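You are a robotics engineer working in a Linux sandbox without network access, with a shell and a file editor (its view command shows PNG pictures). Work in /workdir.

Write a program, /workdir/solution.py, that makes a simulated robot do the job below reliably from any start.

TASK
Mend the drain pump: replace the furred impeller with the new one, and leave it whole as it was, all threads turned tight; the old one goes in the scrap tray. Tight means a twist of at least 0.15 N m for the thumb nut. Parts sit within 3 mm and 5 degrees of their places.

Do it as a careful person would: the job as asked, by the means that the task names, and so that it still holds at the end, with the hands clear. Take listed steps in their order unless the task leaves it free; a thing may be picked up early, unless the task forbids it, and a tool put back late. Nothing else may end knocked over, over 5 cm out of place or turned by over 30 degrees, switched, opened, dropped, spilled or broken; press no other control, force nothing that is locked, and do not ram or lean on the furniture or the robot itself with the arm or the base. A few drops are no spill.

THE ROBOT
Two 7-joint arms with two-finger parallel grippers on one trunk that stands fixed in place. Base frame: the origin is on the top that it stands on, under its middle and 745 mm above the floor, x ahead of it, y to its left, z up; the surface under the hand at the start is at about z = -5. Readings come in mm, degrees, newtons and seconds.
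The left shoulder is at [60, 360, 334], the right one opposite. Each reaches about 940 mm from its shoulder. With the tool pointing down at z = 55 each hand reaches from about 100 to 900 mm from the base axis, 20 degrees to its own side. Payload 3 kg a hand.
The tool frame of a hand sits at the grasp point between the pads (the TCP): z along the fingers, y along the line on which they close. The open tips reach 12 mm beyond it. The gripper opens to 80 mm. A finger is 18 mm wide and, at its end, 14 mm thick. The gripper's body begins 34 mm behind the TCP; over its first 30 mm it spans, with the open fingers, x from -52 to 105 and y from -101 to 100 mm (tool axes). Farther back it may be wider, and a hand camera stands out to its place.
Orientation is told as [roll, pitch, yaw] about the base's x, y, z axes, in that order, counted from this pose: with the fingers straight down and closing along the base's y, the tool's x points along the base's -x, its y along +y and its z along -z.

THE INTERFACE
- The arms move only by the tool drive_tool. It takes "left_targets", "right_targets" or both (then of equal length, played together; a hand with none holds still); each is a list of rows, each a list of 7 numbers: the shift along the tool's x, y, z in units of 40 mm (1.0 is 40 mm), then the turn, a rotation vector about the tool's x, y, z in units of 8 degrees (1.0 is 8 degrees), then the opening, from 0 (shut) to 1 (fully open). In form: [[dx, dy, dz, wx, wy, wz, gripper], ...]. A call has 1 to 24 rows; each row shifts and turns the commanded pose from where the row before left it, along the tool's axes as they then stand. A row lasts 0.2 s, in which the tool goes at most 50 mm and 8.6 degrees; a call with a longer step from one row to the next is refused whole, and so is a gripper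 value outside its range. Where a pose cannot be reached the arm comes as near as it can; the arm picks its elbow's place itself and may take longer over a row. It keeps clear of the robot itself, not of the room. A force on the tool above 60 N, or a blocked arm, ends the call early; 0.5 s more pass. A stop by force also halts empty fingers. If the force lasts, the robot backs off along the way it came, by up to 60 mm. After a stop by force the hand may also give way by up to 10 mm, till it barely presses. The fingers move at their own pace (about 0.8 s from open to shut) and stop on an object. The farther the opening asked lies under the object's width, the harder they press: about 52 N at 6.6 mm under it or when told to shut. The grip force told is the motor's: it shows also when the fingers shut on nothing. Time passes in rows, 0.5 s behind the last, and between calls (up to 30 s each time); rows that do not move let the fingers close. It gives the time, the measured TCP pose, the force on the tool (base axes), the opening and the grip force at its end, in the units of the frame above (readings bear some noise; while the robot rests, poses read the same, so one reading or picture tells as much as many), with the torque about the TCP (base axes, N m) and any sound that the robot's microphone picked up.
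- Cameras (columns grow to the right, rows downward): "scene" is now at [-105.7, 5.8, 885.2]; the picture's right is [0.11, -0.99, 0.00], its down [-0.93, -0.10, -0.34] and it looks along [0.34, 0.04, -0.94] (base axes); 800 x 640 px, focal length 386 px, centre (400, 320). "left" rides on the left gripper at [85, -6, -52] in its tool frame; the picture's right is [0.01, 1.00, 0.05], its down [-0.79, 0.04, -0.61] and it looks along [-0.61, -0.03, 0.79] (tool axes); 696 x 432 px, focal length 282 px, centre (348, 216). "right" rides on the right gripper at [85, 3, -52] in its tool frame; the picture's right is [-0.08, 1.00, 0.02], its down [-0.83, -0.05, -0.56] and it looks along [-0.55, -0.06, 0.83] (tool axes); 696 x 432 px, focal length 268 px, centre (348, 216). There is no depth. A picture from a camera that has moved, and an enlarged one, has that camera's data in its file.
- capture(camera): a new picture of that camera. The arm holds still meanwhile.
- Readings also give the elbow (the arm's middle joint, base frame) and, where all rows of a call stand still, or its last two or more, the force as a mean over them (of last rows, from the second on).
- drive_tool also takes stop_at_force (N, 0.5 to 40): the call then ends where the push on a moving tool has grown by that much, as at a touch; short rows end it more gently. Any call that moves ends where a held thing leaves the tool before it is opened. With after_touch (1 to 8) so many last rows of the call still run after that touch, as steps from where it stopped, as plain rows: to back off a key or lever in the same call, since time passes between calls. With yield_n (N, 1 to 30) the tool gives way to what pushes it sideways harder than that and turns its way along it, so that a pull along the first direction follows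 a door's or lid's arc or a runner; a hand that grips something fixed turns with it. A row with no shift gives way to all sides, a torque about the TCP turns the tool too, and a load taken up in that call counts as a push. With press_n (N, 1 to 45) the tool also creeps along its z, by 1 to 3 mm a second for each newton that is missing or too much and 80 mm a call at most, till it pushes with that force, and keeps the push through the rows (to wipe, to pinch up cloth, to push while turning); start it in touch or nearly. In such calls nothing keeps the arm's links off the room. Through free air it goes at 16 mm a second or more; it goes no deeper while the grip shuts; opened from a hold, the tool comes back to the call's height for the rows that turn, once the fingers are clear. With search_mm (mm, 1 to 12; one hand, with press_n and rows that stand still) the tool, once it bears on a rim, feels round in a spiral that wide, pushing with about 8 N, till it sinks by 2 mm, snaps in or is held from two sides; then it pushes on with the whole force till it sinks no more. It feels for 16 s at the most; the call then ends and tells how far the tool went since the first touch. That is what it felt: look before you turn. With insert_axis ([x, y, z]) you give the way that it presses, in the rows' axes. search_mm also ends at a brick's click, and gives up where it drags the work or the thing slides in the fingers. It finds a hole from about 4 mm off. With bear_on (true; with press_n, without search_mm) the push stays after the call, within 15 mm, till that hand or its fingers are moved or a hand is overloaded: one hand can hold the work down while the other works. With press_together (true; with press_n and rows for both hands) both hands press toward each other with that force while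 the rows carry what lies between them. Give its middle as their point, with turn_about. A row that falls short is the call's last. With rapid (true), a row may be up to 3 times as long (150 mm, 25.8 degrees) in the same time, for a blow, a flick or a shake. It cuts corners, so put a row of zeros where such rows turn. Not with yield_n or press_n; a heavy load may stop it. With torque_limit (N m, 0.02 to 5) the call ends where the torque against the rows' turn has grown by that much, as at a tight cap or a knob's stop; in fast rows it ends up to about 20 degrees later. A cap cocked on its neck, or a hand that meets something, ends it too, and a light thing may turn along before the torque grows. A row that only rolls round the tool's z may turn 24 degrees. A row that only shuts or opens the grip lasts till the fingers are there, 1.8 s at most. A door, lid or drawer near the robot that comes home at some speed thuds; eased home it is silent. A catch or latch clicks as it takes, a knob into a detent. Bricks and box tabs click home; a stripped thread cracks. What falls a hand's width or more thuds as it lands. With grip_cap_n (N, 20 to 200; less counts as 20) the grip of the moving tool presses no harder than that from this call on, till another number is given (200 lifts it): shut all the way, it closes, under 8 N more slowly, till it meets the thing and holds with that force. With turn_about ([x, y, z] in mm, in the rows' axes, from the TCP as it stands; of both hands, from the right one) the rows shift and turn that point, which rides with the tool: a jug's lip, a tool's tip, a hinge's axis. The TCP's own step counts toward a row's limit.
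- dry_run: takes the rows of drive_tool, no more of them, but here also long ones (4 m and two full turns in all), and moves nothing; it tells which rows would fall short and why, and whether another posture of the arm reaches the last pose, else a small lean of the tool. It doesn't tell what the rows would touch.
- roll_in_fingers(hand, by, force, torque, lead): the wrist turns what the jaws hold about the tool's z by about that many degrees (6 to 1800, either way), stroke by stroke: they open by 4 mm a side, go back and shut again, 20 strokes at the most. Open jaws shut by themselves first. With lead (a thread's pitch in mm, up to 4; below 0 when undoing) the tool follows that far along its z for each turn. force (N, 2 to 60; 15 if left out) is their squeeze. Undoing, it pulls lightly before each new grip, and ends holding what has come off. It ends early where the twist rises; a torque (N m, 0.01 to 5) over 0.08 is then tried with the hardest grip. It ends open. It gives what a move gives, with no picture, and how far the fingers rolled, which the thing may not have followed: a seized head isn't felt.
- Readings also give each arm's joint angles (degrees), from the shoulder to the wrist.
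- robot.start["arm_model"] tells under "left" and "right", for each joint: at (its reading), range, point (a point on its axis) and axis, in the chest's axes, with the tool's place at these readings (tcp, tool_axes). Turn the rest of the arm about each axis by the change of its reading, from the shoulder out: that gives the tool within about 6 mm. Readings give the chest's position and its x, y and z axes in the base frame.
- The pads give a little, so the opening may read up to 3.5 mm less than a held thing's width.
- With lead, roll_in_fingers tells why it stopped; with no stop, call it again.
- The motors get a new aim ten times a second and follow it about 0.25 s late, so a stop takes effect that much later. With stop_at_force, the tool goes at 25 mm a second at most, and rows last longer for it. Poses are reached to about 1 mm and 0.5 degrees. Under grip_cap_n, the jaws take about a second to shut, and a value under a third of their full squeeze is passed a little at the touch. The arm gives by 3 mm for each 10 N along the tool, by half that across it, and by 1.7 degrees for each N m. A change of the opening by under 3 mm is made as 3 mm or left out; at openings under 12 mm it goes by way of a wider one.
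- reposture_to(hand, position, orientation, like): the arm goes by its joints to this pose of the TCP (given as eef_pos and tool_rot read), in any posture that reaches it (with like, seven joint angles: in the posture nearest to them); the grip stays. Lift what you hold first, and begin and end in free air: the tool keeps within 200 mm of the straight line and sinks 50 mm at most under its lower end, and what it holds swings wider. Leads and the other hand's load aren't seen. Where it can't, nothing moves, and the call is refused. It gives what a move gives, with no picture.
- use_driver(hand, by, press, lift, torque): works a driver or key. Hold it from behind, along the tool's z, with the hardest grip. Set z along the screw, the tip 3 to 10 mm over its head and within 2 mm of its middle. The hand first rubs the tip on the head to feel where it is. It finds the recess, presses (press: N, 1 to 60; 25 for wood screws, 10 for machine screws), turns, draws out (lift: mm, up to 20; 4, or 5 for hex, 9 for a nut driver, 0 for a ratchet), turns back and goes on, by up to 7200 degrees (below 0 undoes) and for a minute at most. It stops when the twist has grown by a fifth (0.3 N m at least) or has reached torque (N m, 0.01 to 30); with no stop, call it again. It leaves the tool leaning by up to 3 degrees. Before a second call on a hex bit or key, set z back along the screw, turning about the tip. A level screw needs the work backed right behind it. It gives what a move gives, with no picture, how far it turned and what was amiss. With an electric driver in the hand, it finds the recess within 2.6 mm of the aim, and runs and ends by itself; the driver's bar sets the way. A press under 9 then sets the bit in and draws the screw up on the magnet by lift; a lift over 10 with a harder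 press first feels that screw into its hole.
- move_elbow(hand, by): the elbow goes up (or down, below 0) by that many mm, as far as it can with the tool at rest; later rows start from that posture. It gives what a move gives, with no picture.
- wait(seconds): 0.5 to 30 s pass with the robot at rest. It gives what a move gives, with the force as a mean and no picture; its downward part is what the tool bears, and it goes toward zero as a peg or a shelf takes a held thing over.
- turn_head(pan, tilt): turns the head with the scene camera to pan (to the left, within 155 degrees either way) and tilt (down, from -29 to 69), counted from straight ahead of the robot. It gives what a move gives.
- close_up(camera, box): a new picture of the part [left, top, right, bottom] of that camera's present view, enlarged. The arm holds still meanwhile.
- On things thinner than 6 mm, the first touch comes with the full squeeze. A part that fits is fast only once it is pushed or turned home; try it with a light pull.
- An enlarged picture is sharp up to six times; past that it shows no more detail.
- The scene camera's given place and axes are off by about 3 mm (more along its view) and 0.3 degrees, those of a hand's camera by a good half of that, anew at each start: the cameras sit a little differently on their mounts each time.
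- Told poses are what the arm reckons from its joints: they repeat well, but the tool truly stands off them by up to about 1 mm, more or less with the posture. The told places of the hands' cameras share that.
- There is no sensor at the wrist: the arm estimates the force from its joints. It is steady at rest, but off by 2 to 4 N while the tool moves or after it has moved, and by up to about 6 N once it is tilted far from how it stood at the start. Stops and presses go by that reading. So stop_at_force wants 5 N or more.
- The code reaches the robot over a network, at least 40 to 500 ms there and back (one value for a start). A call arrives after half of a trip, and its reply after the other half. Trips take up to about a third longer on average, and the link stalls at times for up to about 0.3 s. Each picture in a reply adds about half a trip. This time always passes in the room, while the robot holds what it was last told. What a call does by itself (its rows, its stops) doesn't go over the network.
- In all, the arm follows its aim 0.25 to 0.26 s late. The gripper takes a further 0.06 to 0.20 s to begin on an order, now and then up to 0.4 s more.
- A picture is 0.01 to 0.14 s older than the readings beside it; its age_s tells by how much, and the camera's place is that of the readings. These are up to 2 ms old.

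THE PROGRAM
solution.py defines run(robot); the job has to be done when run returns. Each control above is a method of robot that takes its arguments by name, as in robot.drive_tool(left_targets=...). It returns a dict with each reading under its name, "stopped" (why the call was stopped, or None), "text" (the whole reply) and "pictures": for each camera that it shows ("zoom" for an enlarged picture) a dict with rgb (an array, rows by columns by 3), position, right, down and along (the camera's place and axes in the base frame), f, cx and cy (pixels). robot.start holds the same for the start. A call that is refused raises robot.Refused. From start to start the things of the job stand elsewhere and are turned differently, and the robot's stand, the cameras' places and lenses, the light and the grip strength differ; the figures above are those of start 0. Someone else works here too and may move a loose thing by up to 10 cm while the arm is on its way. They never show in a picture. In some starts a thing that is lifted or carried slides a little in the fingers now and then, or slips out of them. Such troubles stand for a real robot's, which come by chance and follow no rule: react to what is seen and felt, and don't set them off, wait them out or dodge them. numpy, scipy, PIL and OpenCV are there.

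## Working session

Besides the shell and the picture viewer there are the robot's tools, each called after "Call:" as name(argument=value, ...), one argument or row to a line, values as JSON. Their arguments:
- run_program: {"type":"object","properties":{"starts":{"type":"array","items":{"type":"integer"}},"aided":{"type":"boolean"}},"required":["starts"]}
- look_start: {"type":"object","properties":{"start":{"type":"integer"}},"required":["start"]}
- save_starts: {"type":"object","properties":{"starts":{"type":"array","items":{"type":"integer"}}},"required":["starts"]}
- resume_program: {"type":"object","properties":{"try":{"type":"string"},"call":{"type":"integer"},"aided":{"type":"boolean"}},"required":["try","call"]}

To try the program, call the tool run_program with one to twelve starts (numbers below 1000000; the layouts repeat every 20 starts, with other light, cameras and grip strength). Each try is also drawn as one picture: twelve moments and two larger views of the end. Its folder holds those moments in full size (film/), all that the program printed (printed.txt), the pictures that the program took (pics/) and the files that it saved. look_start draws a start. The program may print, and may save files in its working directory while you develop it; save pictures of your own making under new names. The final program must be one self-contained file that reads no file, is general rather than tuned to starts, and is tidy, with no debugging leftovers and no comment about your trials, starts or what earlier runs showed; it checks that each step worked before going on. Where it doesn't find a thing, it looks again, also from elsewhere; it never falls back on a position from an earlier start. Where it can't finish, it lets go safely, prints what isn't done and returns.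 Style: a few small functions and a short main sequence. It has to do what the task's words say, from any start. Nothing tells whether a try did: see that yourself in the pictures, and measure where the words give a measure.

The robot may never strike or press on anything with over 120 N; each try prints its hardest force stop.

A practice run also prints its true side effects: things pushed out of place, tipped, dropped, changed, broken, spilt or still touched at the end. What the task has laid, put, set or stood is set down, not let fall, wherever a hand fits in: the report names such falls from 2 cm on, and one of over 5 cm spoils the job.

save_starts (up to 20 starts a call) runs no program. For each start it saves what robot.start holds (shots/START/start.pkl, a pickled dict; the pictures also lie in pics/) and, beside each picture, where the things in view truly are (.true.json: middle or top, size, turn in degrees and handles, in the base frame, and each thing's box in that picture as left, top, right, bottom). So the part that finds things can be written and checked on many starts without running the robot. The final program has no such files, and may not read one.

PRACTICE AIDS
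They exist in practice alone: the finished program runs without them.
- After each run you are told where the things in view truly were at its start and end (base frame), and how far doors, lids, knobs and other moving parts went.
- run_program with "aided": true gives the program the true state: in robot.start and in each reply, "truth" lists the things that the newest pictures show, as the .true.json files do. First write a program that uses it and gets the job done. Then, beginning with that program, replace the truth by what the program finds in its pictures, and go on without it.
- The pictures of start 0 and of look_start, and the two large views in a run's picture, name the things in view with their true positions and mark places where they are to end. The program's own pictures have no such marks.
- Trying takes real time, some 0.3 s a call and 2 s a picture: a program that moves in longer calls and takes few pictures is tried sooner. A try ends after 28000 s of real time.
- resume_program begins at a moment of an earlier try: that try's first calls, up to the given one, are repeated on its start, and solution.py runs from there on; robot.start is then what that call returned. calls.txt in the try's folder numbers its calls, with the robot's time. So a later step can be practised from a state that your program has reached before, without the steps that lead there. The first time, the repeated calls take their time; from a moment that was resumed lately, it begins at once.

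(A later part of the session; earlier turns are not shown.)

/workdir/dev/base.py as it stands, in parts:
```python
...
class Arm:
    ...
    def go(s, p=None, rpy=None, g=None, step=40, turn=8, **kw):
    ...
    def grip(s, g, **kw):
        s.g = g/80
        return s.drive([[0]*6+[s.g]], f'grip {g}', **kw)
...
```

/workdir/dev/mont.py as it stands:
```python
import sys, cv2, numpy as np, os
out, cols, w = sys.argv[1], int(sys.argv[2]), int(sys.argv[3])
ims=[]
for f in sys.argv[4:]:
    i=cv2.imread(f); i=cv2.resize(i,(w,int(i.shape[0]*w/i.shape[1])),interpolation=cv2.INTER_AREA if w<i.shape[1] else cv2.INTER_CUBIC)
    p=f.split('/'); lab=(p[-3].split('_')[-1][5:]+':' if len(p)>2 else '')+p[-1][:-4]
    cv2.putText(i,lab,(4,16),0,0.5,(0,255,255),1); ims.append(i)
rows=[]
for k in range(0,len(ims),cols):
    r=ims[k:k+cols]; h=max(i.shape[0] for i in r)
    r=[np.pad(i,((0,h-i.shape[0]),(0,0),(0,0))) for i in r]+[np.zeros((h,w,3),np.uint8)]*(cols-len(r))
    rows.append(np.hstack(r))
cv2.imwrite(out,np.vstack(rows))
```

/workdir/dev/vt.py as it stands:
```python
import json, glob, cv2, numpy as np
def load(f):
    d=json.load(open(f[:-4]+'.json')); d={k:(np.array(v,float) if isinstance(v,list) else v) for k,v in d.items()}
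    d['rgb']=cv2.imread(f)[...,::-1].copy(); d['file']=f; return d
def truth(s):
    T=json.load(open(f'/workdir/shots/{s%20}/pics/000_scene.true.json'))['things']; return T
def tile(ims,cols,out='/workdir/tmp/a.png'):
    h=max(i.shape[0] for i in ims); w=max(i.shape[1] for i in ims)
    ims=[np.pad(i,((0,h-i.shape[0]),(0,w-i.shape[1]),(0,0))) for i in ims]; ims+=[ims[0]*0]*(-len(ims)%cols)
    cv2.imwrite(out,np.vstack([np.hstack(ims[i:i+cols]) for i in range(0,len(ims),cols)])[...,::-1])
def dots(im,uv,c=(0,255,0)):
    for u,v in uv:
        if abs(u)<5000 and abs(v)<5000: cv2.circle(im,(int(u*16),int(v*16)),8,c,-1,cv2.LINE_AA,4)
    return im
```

View /workdir/tmp/a.png

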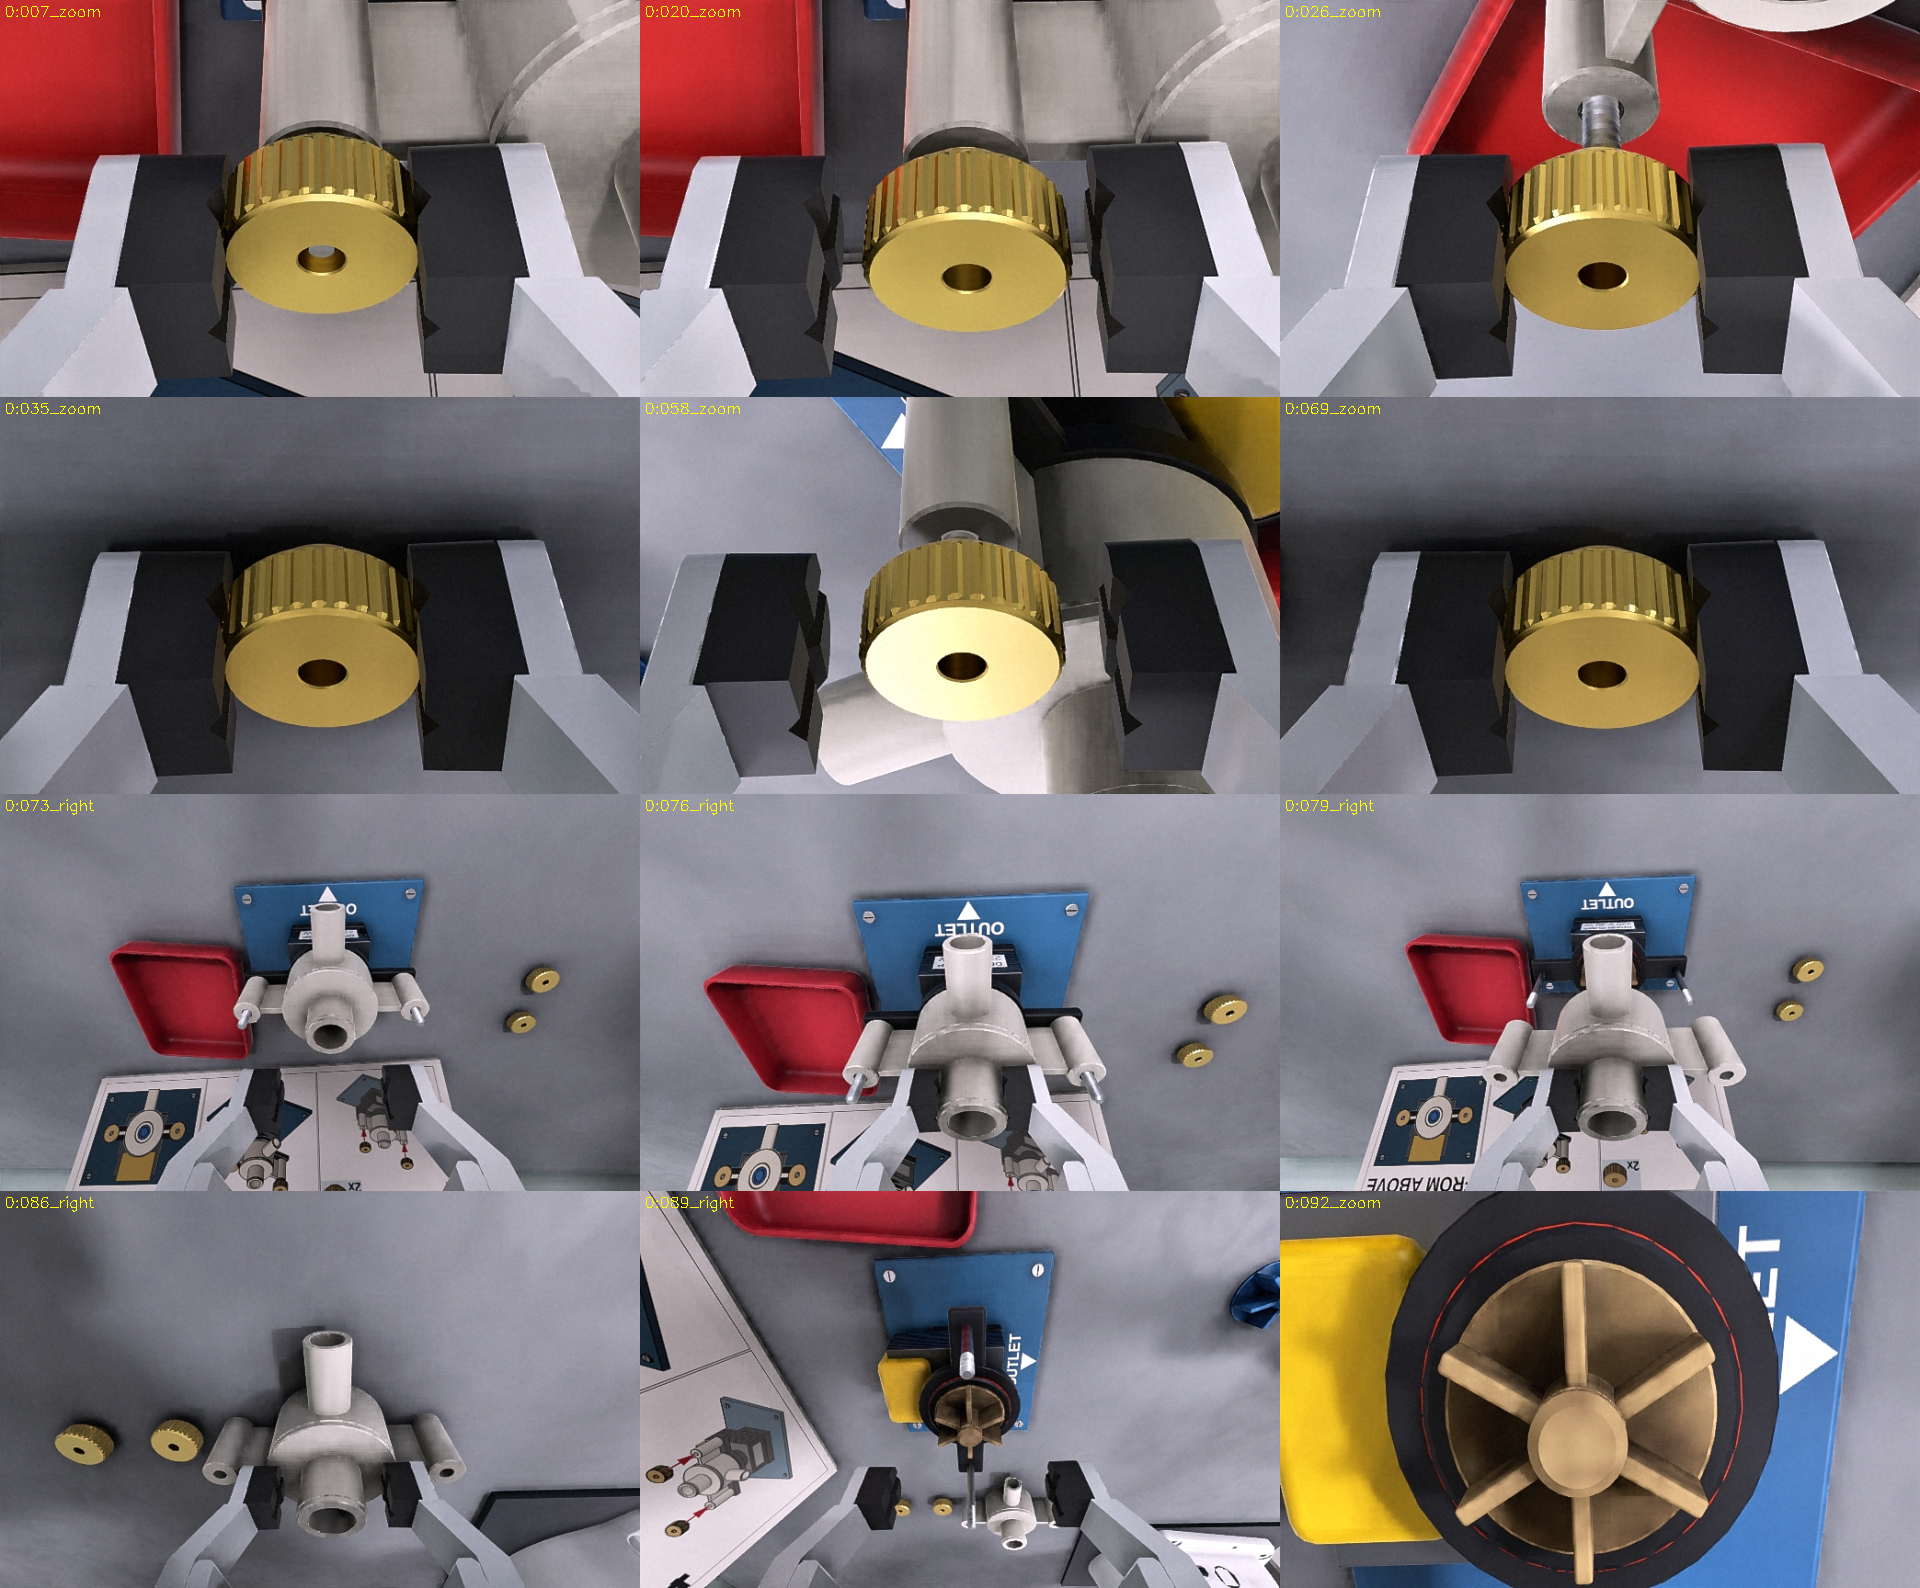

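View /workdir/tmp/b.png

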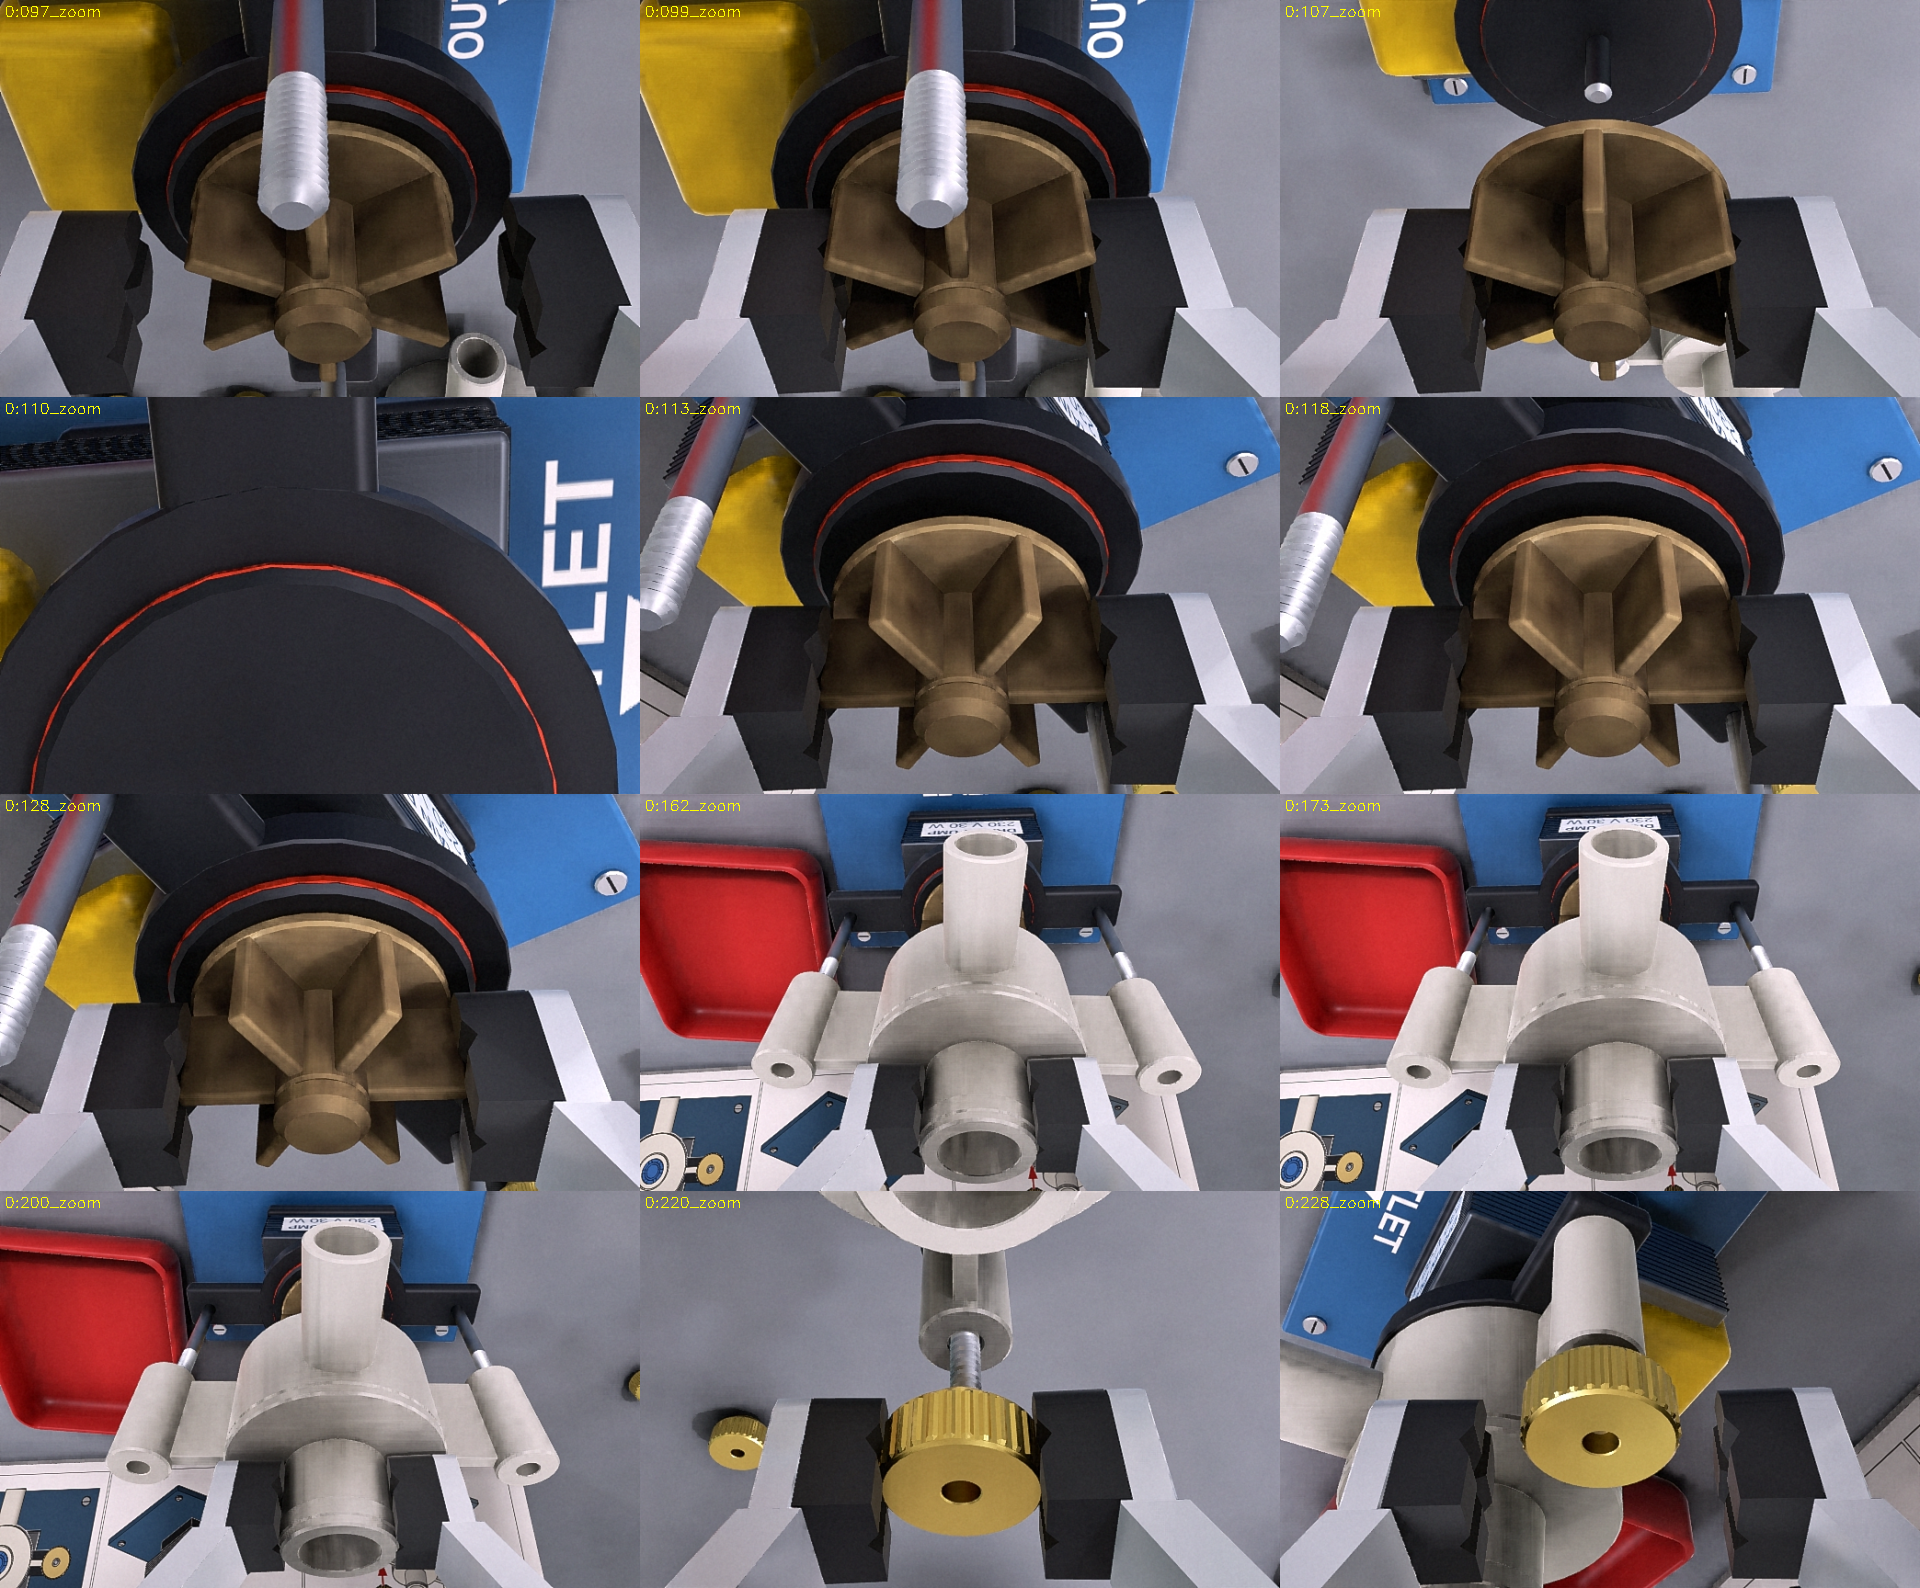

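```bash
cd /workdir
cat dev/base.py > solution.py; cat >> solution.py <<'E'
def run(robot):
    import io,contextlib
    R = Arm(robot,'right'); log=[]
    def see(tag,c=None,w=90):
        p=robot.capture(camera='right')['pictures']['right']
        if c is not None:
            q=np.array(c)-p['position']; q=np.array([q@p[k] for k in('right','down','along')]); u,v=q[:2]/q[2]*p['f']+[p['cx'],p['cy']]
            a=max(58,w/2/q[2]*p['f']); b=a*432/696; u=np.clip(u,a,696-a); v=np.clip(v,b,432-b)
            p=robot.close_up(camera='right',box=[int(u-a),int(v-b),int(u+a),int(v+b)])['pictures']['zoom']
        log.append(dict(p,tag=tag,tcp=R.pos,rpy=R.r['right_tool_rot'],gap=R.r['right_finger_gap']))
    def view(tag,c,yaw,back,z,w):
        d=np.array([np.cos(np.radians(yaw)),np.sin(np.radians(yaw))])*back
        R.go([*R.p[:2],170]); R.go([*(c[:2]-d),170],[0,0,yaw]); R.go([*(c[:2]-d),z]); see(tag,c,w)
    with contextlib.redirect_stdout(io.StringIO()):
      try:
        R.go([*R.p[:2],200],g=80); R.go([300,150,250],[0,0,90]); see('pad'); R.grip(50); see('pad'); R.grip(20); see('pad'); R.grip(80)
        n=np.array([379,200,1]); h=np.array([254,201,20]); o=np.array([289.5,15.5,70]); b=np.array([101,-19,5])
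        view('nut',n,0,0,90,60); view('nut',n,180,0,50,60); view('nut',n,200,110,20,60); view('nut',n,90,-70,80,60)
        view('hou',h,0,0,100,170); view('hou',h,90,0,100,170); view('hou',h,180,0,100,170); view('hou',h,180,90,50,170); view('hou',h,45,60,70,170); view('hou',h,-30,0,90,170)
        view('old',o,0,0,125,140); view('old',o,60,0,125,140); view('old',o,180,0,125,140); view('old',o,0,80,90,140);view('old',o,90,110,110,200); view('old',o,0,-70,170,200)
        view('new',b,180,80,60,80); view('new',b,150,70,80,80); view('new',b,180,60,140,80)
      except SystemError: open('why.txt','a').write(R.r['text'])
    pickle.dump(log,open('log.pkl','wb'))
E
```

```text
(no output)
```

Call:
resume_program(
  try="005_start0",
  call=74,
  aided=true,
)

```text
start 0: the program ran to its end; ended at 404 s after 20 calls; force stops 0; side effects: none; picture: runs/011_start0/film.png
truly, at the start (base frame, mm): new impeller middle [101.0, -19.0, 5.0], turned -101.0 degrees; pump housing middle [276.0, 16.0, 81.0], turned -92.0 degrees; thumb nut middle [291.0, 62.0, 91.0], turned -92.0 degrees; thumb nut middle [288.0, -31.0, 92.0], turned 112.0 degrees; scrap tray top [336.0, -115.0, -1.0], turned -8.0 degrees; leaflet middle [536.0, -70.0, 126.0], turned -88.0 degrees; scrap tray middle [336.0, -115.0, 8.0], turned -8.0 degrees
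truly, at the end (base frame, mm): new impeller middle [101.0, -19.0, 5.0], turned -101.0 degrees; pump housing middle [254.0, 188.0, 19.0], turned -2.0 degrees; thumb nut middle [330.0, 200.0, 1.0], turned -134.0 degrees; thumb nut middle [379.0, 200.0, 1.0], turned 75.0 degrees; furred impeller middle [289.0, 16.0, 69.0], turned -92.0 degrees; scrap tray top [336.0, -115.0, -1.0], turned -8.0 degrees; leaflet middle [536.0, -70.0, 126.0], turned -88.0 degrees; scrap tray middle [336.0, -115.0, 8.0], turned -8.0 degrees
```

```bash
cd /workdir && cat runs/011_start0/why.txt | head -30; ls runs/011_start0/pics; tail -5 runs/011_start0/calls.txt | cut -c1-200
```

```text
time_s: 403.9
left_eef_pos: [595.0, 275.6, 292.4]
left_tool_rot: [0.0, -0.1, 0.0]
left_ft_force: [-0.6, -0.2, -1.2]
left_ft_torque: [-0.04, -0.1, 0.03]
left_finger_gap: 79.9
left_gripper_force: 0.1
left_joint angles: [5.6, 1.3, 3.4, 123.1, -0.1, 55.6, 9.0]
left_elbow: [148.8, 346.0, 648.3]
right_eef_pos: [447.7, 224.9, 169.9]
right_tool_rot: [-0.3, 0.1, -166.5]
right_ft_force: [-0.6, 0.0, -0.7]
right_ft_torque: [-0.17, 0.02, -0.1]
right_finger_gap: 79.9
right_gripper_force: 0.1
right_joint angles: [-92.5, -44.4, 140.4, 88.4, 31.6, 58.6, -154.3]
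right_elbow: [124.1, -96.2, 515.0]
right hand out of reach, approached as far as the arm can: row 3 (row 3: the arm would meet the other arm; short by 37.0 mm and 7.0 degrees)
right joints allow a turn about the tool's z of: [280.0, 0.0]
chest position: [0.1, -0.1, 334.0]
chest axes: [[1.0, 0.0, 0.0], [0.0, 1.0, 0.0], [0.0, 0.0, 1.0]]
head pan, tilt: [6.0, 70.0]096_right.json
096_right.png
098_right.json
098_right.png
100_right.json
100_right.png
105_right.json
105_right.png
106_zoom.json
106_zoom.png
111_right.json
111_right.png
112_zoom.json
112_zoom.png
90 400.3 s drive_tool
91 400.6 s capture
92 401.0 s close_up
93 402.6 s drive_tool
94 403.9 s drive_tool
```

```bash
cd /workdir && sed -i "s/^        R.go(\[\*R.p\[:2\],200\],g=80);/        L=Arm(robot,'left'); L.go([*L.p[:2],430]); L.go([450,520,600]); R.go([*R.p[:2],200],g=80);/" solution.py && sed -i "s/view('nut',n,200,110,20,60)/view('nut',n,-90,110,20,60)/" solution.py && grep -c "L=Arm" solution.py
```

```text
1
```

Call:
resume_program(
  try="005_start0",
  call=74,
  aided=true,
)

```text
start 0: the program ran to its end; ended at 410 s after 22 calls; force stops 0; side effects: none; picture: runs/012_start0/film.png
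truly, at the start (base frame, mm): new impeller middle [101.0, -19.0, 5.0], turned -101.0 degrees; pump housing middle [276.0, 16.0, 81.0], turned -92.0 degrees; thumb nut middle [291.0, 62.0, 91.0], turned -92.0 degrees; thumb nut middle [288.0, -31.0, 92.0], turned 112.0 degrees; scrap tray top [336.0, -115.0, -1.0], turned -8.0 degrees; leaflet middle [536.0, -70.0, 126.0], turned -88.0 degrees; scrap tray middle [336.0, -115.0, 8.0], turned -8.0 degrees
truly, at the end (base frame, mm): new impeller middle [101.0, -19.0, 5.0], turned -101.0 degrees; pump housing middle [254.0, 188.0, 19.0], turned -2.0 degrees; thumb nut middle [330.0, 200.0, 1.0], turned -134.0 degrees; thumb nut middle [379.0, 200.0, 1.0], turned 75.0 degrees; furred impeller middle [289.0, 16.0, 69.0], turned -92.0 degrees; scrap tray top [336.0, -115.0, -1.0], turned -8.0 degrees; leaflet middle [536.0, -70.0, 126.0], turned -88.0 degrees
```

```bash
cd /workdir && grep -h "right" runs/012_start0/why.txt; python3 dev/mont.py tmp/a.png 4 480 runs/012_start0/pics/*zoom.png
```

```text
right_eef_pos: [378.4, 308.0, 170.8]
right_tool_rot: [0.5, -0.2, -93.1]
right_ft_force: [-0.9, 0.5, -0.1]
right_ft_torque: [-0.14, -0.01, 0.08]
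right_finger_gap: 79.9
right_gripper_force: 0.1
right_joint angles: [-103.5, -45.5, 163.4, 76.3, 13.0, 60.1, -208.7]
right_elbow: [148.1, -91.9, 499.0]
right hand out of reach, approached as far as the arm can: row 12 (row 12: joint 3, 7 at its end (1 is at the shoulder); short by 3.0 mm and 3.0 degrees)
right joints allow a turn about the tool's z of: [340.0, 0.0]
```

View /workdir/tmp/a.png

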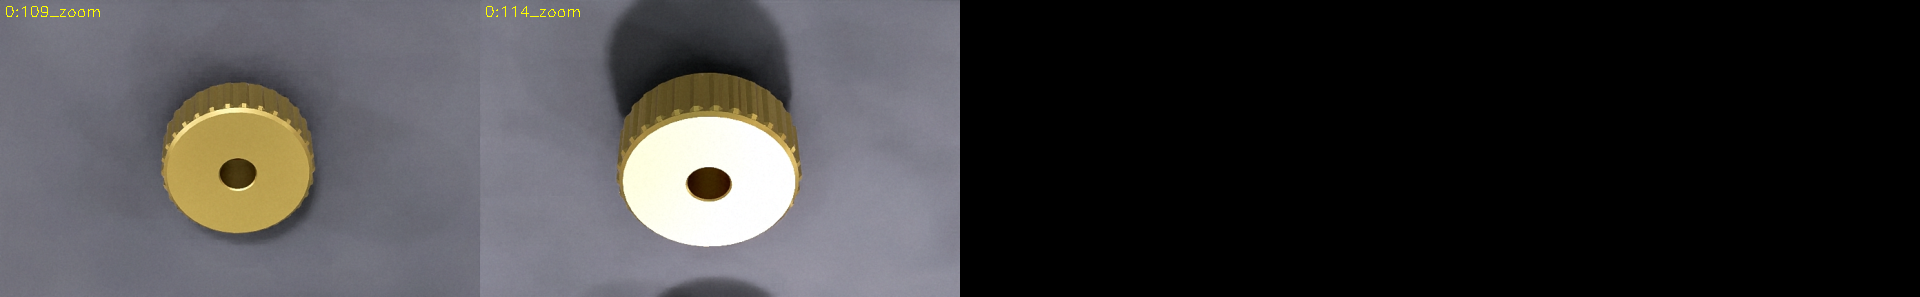

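```bash
cd /workdir && python3 - <<'E'
s=open('solution.py').read()
s=s.replace("R.go([*R.p[:2],170]); R.go([*(c[:2]-d),170],[0,0,yaw]);","R.go([*R.p[:2],170]); R.go(None,[0,0,90]); R.go([*(c[:2]-d),170],[0,0,yaw]); open('j.txt','a').write(str((tag,yaw,R.r['right_joint angles']))+'\\n');")
s=s.replace("view('nut',n,-90,110,20,60)","view('nut',n,-60,110,20,60)")
open('solution.py','w').write(s)
import sys; sys.path.insert(0,'dev')
from vt import *
for i in range(20):
    T=truth(i); N=[t['centre'] for t in T if t['name']=='thumb nut']
    print(i,round(np.linalg.norm(np.subtract(*N))/96,3) if len(N)==2 else None,[(t['name'][:3],t['size']) for t in T if 'size' in t and t['name'][:3] in('new','pum','scr')])
E
```

```text
0 0.969 [('new', [37.0, 37.0, 20.0]), ('pum', [108.0, 79.0, 48.0]), ('scr', [108.0, 88.0]), ('scr', [120.0, 100.0, 25.0])]
1 0.996 [('new', [38.0, 38.0, 20.0]), ('pum', [111.0, 82.0, 50.0]), ('scr', [108.0, 88.0]), ('scr', [120.0, 100.0, 25.0])]
2 0.991 [('new', [38.0, 38.0, 20.0]), ('pum', [110.0, 81.0, 49.0]), ('scr', [108.0, 88.0]), ('scr', [120.0, 100.0, 25.0])]
3 1.011 [('new', [39.0, 39.0, 20.0]), ('pum', [112.0, 82.0, 50.0]), ('scr', [108.0, 88.0])]
4 0.974 [('new', [37.0, 37.0, 20.0]), ('pum', [108.0, 79.0, 48.0]), ('scr', [108.0, 88.0])]
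5 0.984 [('new', [38.0, 38.0, 20.0]), ('pum', [110.0, 81.0, 50.0]), ('scr', [108.0, 88.0])]
6 0.961 [('new', [37.0, 37.0, 19.0]), ('pum', [108.0, 79.0, 48.0]), ('scr', [108.0, 88.0])]
7 1.031 [('new', [39.0, 39.0, 21.0]), ('pum', [114.0, 84.0, 51.0]), ('scr', [108.0, 88.0]), ('scr', [120.0, 100.0, 25.0])]
8 0.976 [('new', [38.0, 38.0, 20.0]), ('pum', [109.0, 80.0, 49.0]), ('scr', [108.0, 88.0]), ('scr', [120.0, 100.0, 25.0])]
9 1.021 [('new', [39.0, 39.0, 21.0]), ('pum', [113.0, 84.0, 51.0]), ('scr', [108.0, 88.0])]
10 0.994 [('new', [38.0, 38.0, 20.0]), ('pum', [110.0, 81.0, 49.0]), ('scr', [108.0, 88.0])]
11 1.017 [('new', [39.0, 39.0, 21.0]), ('pum', [114.0, 84.0, 51.0]), ('scr', [108.0, 88.0])]
12 0.979 [('new', [38.0, 38.0, 20.0]), ('pum', [110.0, 81.0, 49.0]), ('scr', [108.0, 88.0]), ('scr', [120.0, 100.0, 25.0])]
13 1.026 [('new', [40.0, 40.0, 21.0]), ('pum', [115.0, 85.0, 52.0]), ('scr', [108.0, 88.0]), ('scr', [120.0, 100.0, 25.0])]
14 0.99 [('new', [38.0, 38.0, 20.0]), ('pum', [110.0, 81.0, 49.0]), ('scr', [108.0, 88.0]), ('scr', [120.0, 100.0, 25.0])]
15 1.026 [('new', [39.0, 39.0, 21.0]), ('pum', [114.0, 84.0, 51.0]), ('scr', [108.0, 88.0])]
16 0.992 [('new', [38.0, 38.0, 20.0]), ('pum', [110.0, 81.0, 49.0]), ('scr', [108.0, 88.0]), ('scr', [120.0, 100.0, 25.0])]
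17 0.959 [('new', [37.0, 37.0, 19.0]), ('pum', [107.0, 79.0, 48.0]), ('scr', [108.0, 88.0])]
18 0.971 [('new', [37.0, 37.0, 20.0]), ('pum', [108.0, 80.0, 48.0]), ('scr', [108.0, 88.0])]
19 0.976 [('new', [38.0, 38.0, 20.0]), ('pum', [109.0, 80.0, 49.0]), ('scr', [108.0, 88.0]), ('scr', [120.0, 100.0, 25.0])]
```

Call:
resume_program(
  try="005_start0",
  call=74,
  aided=true,
)

```text
start 0: the program ran to its end; ended at 563 s after 124 calls; force stops 0; side effects: none; picture: runs/013_start0/film.png
truly, at the start (base frame, mm): new impeller middle [101.0, -19.0, 5.0], turned -101.0 degrees; pump housing middle [276.0, 16.0, 81.0], turned -92.0 degrees; thumb nut middle [291.0, 62.0, 91.0], turned -92.0 degrees; thumb nut middle [288.0, -31.0, 92.0], turned 112.0 degrees; scrap tray top [336.0, -115.0, -1.0], turned -8.0 degrees; leaflet middle [536.0, -70.0, 126.0], turned -88.0 degrees; scrap tray middle [336.0, -115.0, 8.0], turned -8.0 degrees
truly, at the end (base frame, mm): new impeller middle [101.0, -19.0, 5.0], turned -101.0 degrees; pump housing middle [254.0, 188.0, 19.0], turned -2.0 degrees; thumb nut middle [330.0, 200.0, 1.0], turned -134.0 degrees; thumb nut middle [379.0, 200.0, 1.0], turned 75.0 degrees; leaflet middle [536.0, -70.0, 126.0], turned -88.0 degrees
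```

```bash
cd /workdir && grep -h "right" runs/013_start0/why.txt; cat runs/013_start0/j.txt; python3 dev/mont.py tmp/a.png 4 480 runs/013_start0/pics/*zoom.png
```

```text
('nut', 0, [-68.4, -47.7, 118.7, 102.3, 48.2, 60.7, 32.0])
('nut', 180, [-84.6, -34.1, 140.6, 104.2, 27.3, 51.5, -136.9])
('nut', -60, [-69.5, -56.4, 120.8, 85.2, 50.7, 67.6, 102.8])
('nut', 90, [-85.9, -45.5, 140.0, 86.7, 32.1, 59.6, -44.2])
('hou', 0, [-60.9, -30.3, 129.1, 116.1, 31.9, 48.1, 50.1])
('hou', 90, [-71.3, -25.2, 140.5, 116.9, 22.9, 45.3, -34.5])
('hou', 180, [-71.9, -25.0, 141.3, 116.9, 22.0, 45.1, -123.9])
('hou', 180, [-82.2, -30.6, 142.3, 108.6, 24.8, 48.8, -133.0])
('hou', 45, [-35.9, -38.2, 107.1, 125.9, 48.5, 52.3, -3.7])
('hou', -30, [-61.6, -29.8, 129.9, 116.2, 30.6, 47.8, 80.8])
('old', 0, [-51.3, 5.5, 108.7, 148.6, -9.1, 33.3, 65.4])
('old', 60, [-38.1, 18.0, 93.4, 147.2, -30.0, 37.8, 20.1])
('old', 180, [-35.2, 41.1, 90.6, 144.3, -56.0, 52.4, -82.8])
('old', 0, [-55.5, 13.4, 120.6, 154.5, -20.8, 34.2, 83.4])
('old', 90, [-68.9, 38.8, 108.5, 160.8, -53.0, 47.7, -3.8])
('old', 0, [-19.8, 12.4, 69.9, 140.3, -19.1, 37.1, 65.2])
('new', 180, [-41.0, 45.8, 102.9, 157.9, -60.0, 53.9, -67.5])
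('new', 150, [-51.9, 44.3, 111.5, 165.3, -56.5, 50.8, -39.7])
('new', 180, [-45.6, 34.3, 110.6, 160.3, -48.7, 44.7, -72.5])grep: runs/013_start0/why.txt: No such file or directory
```

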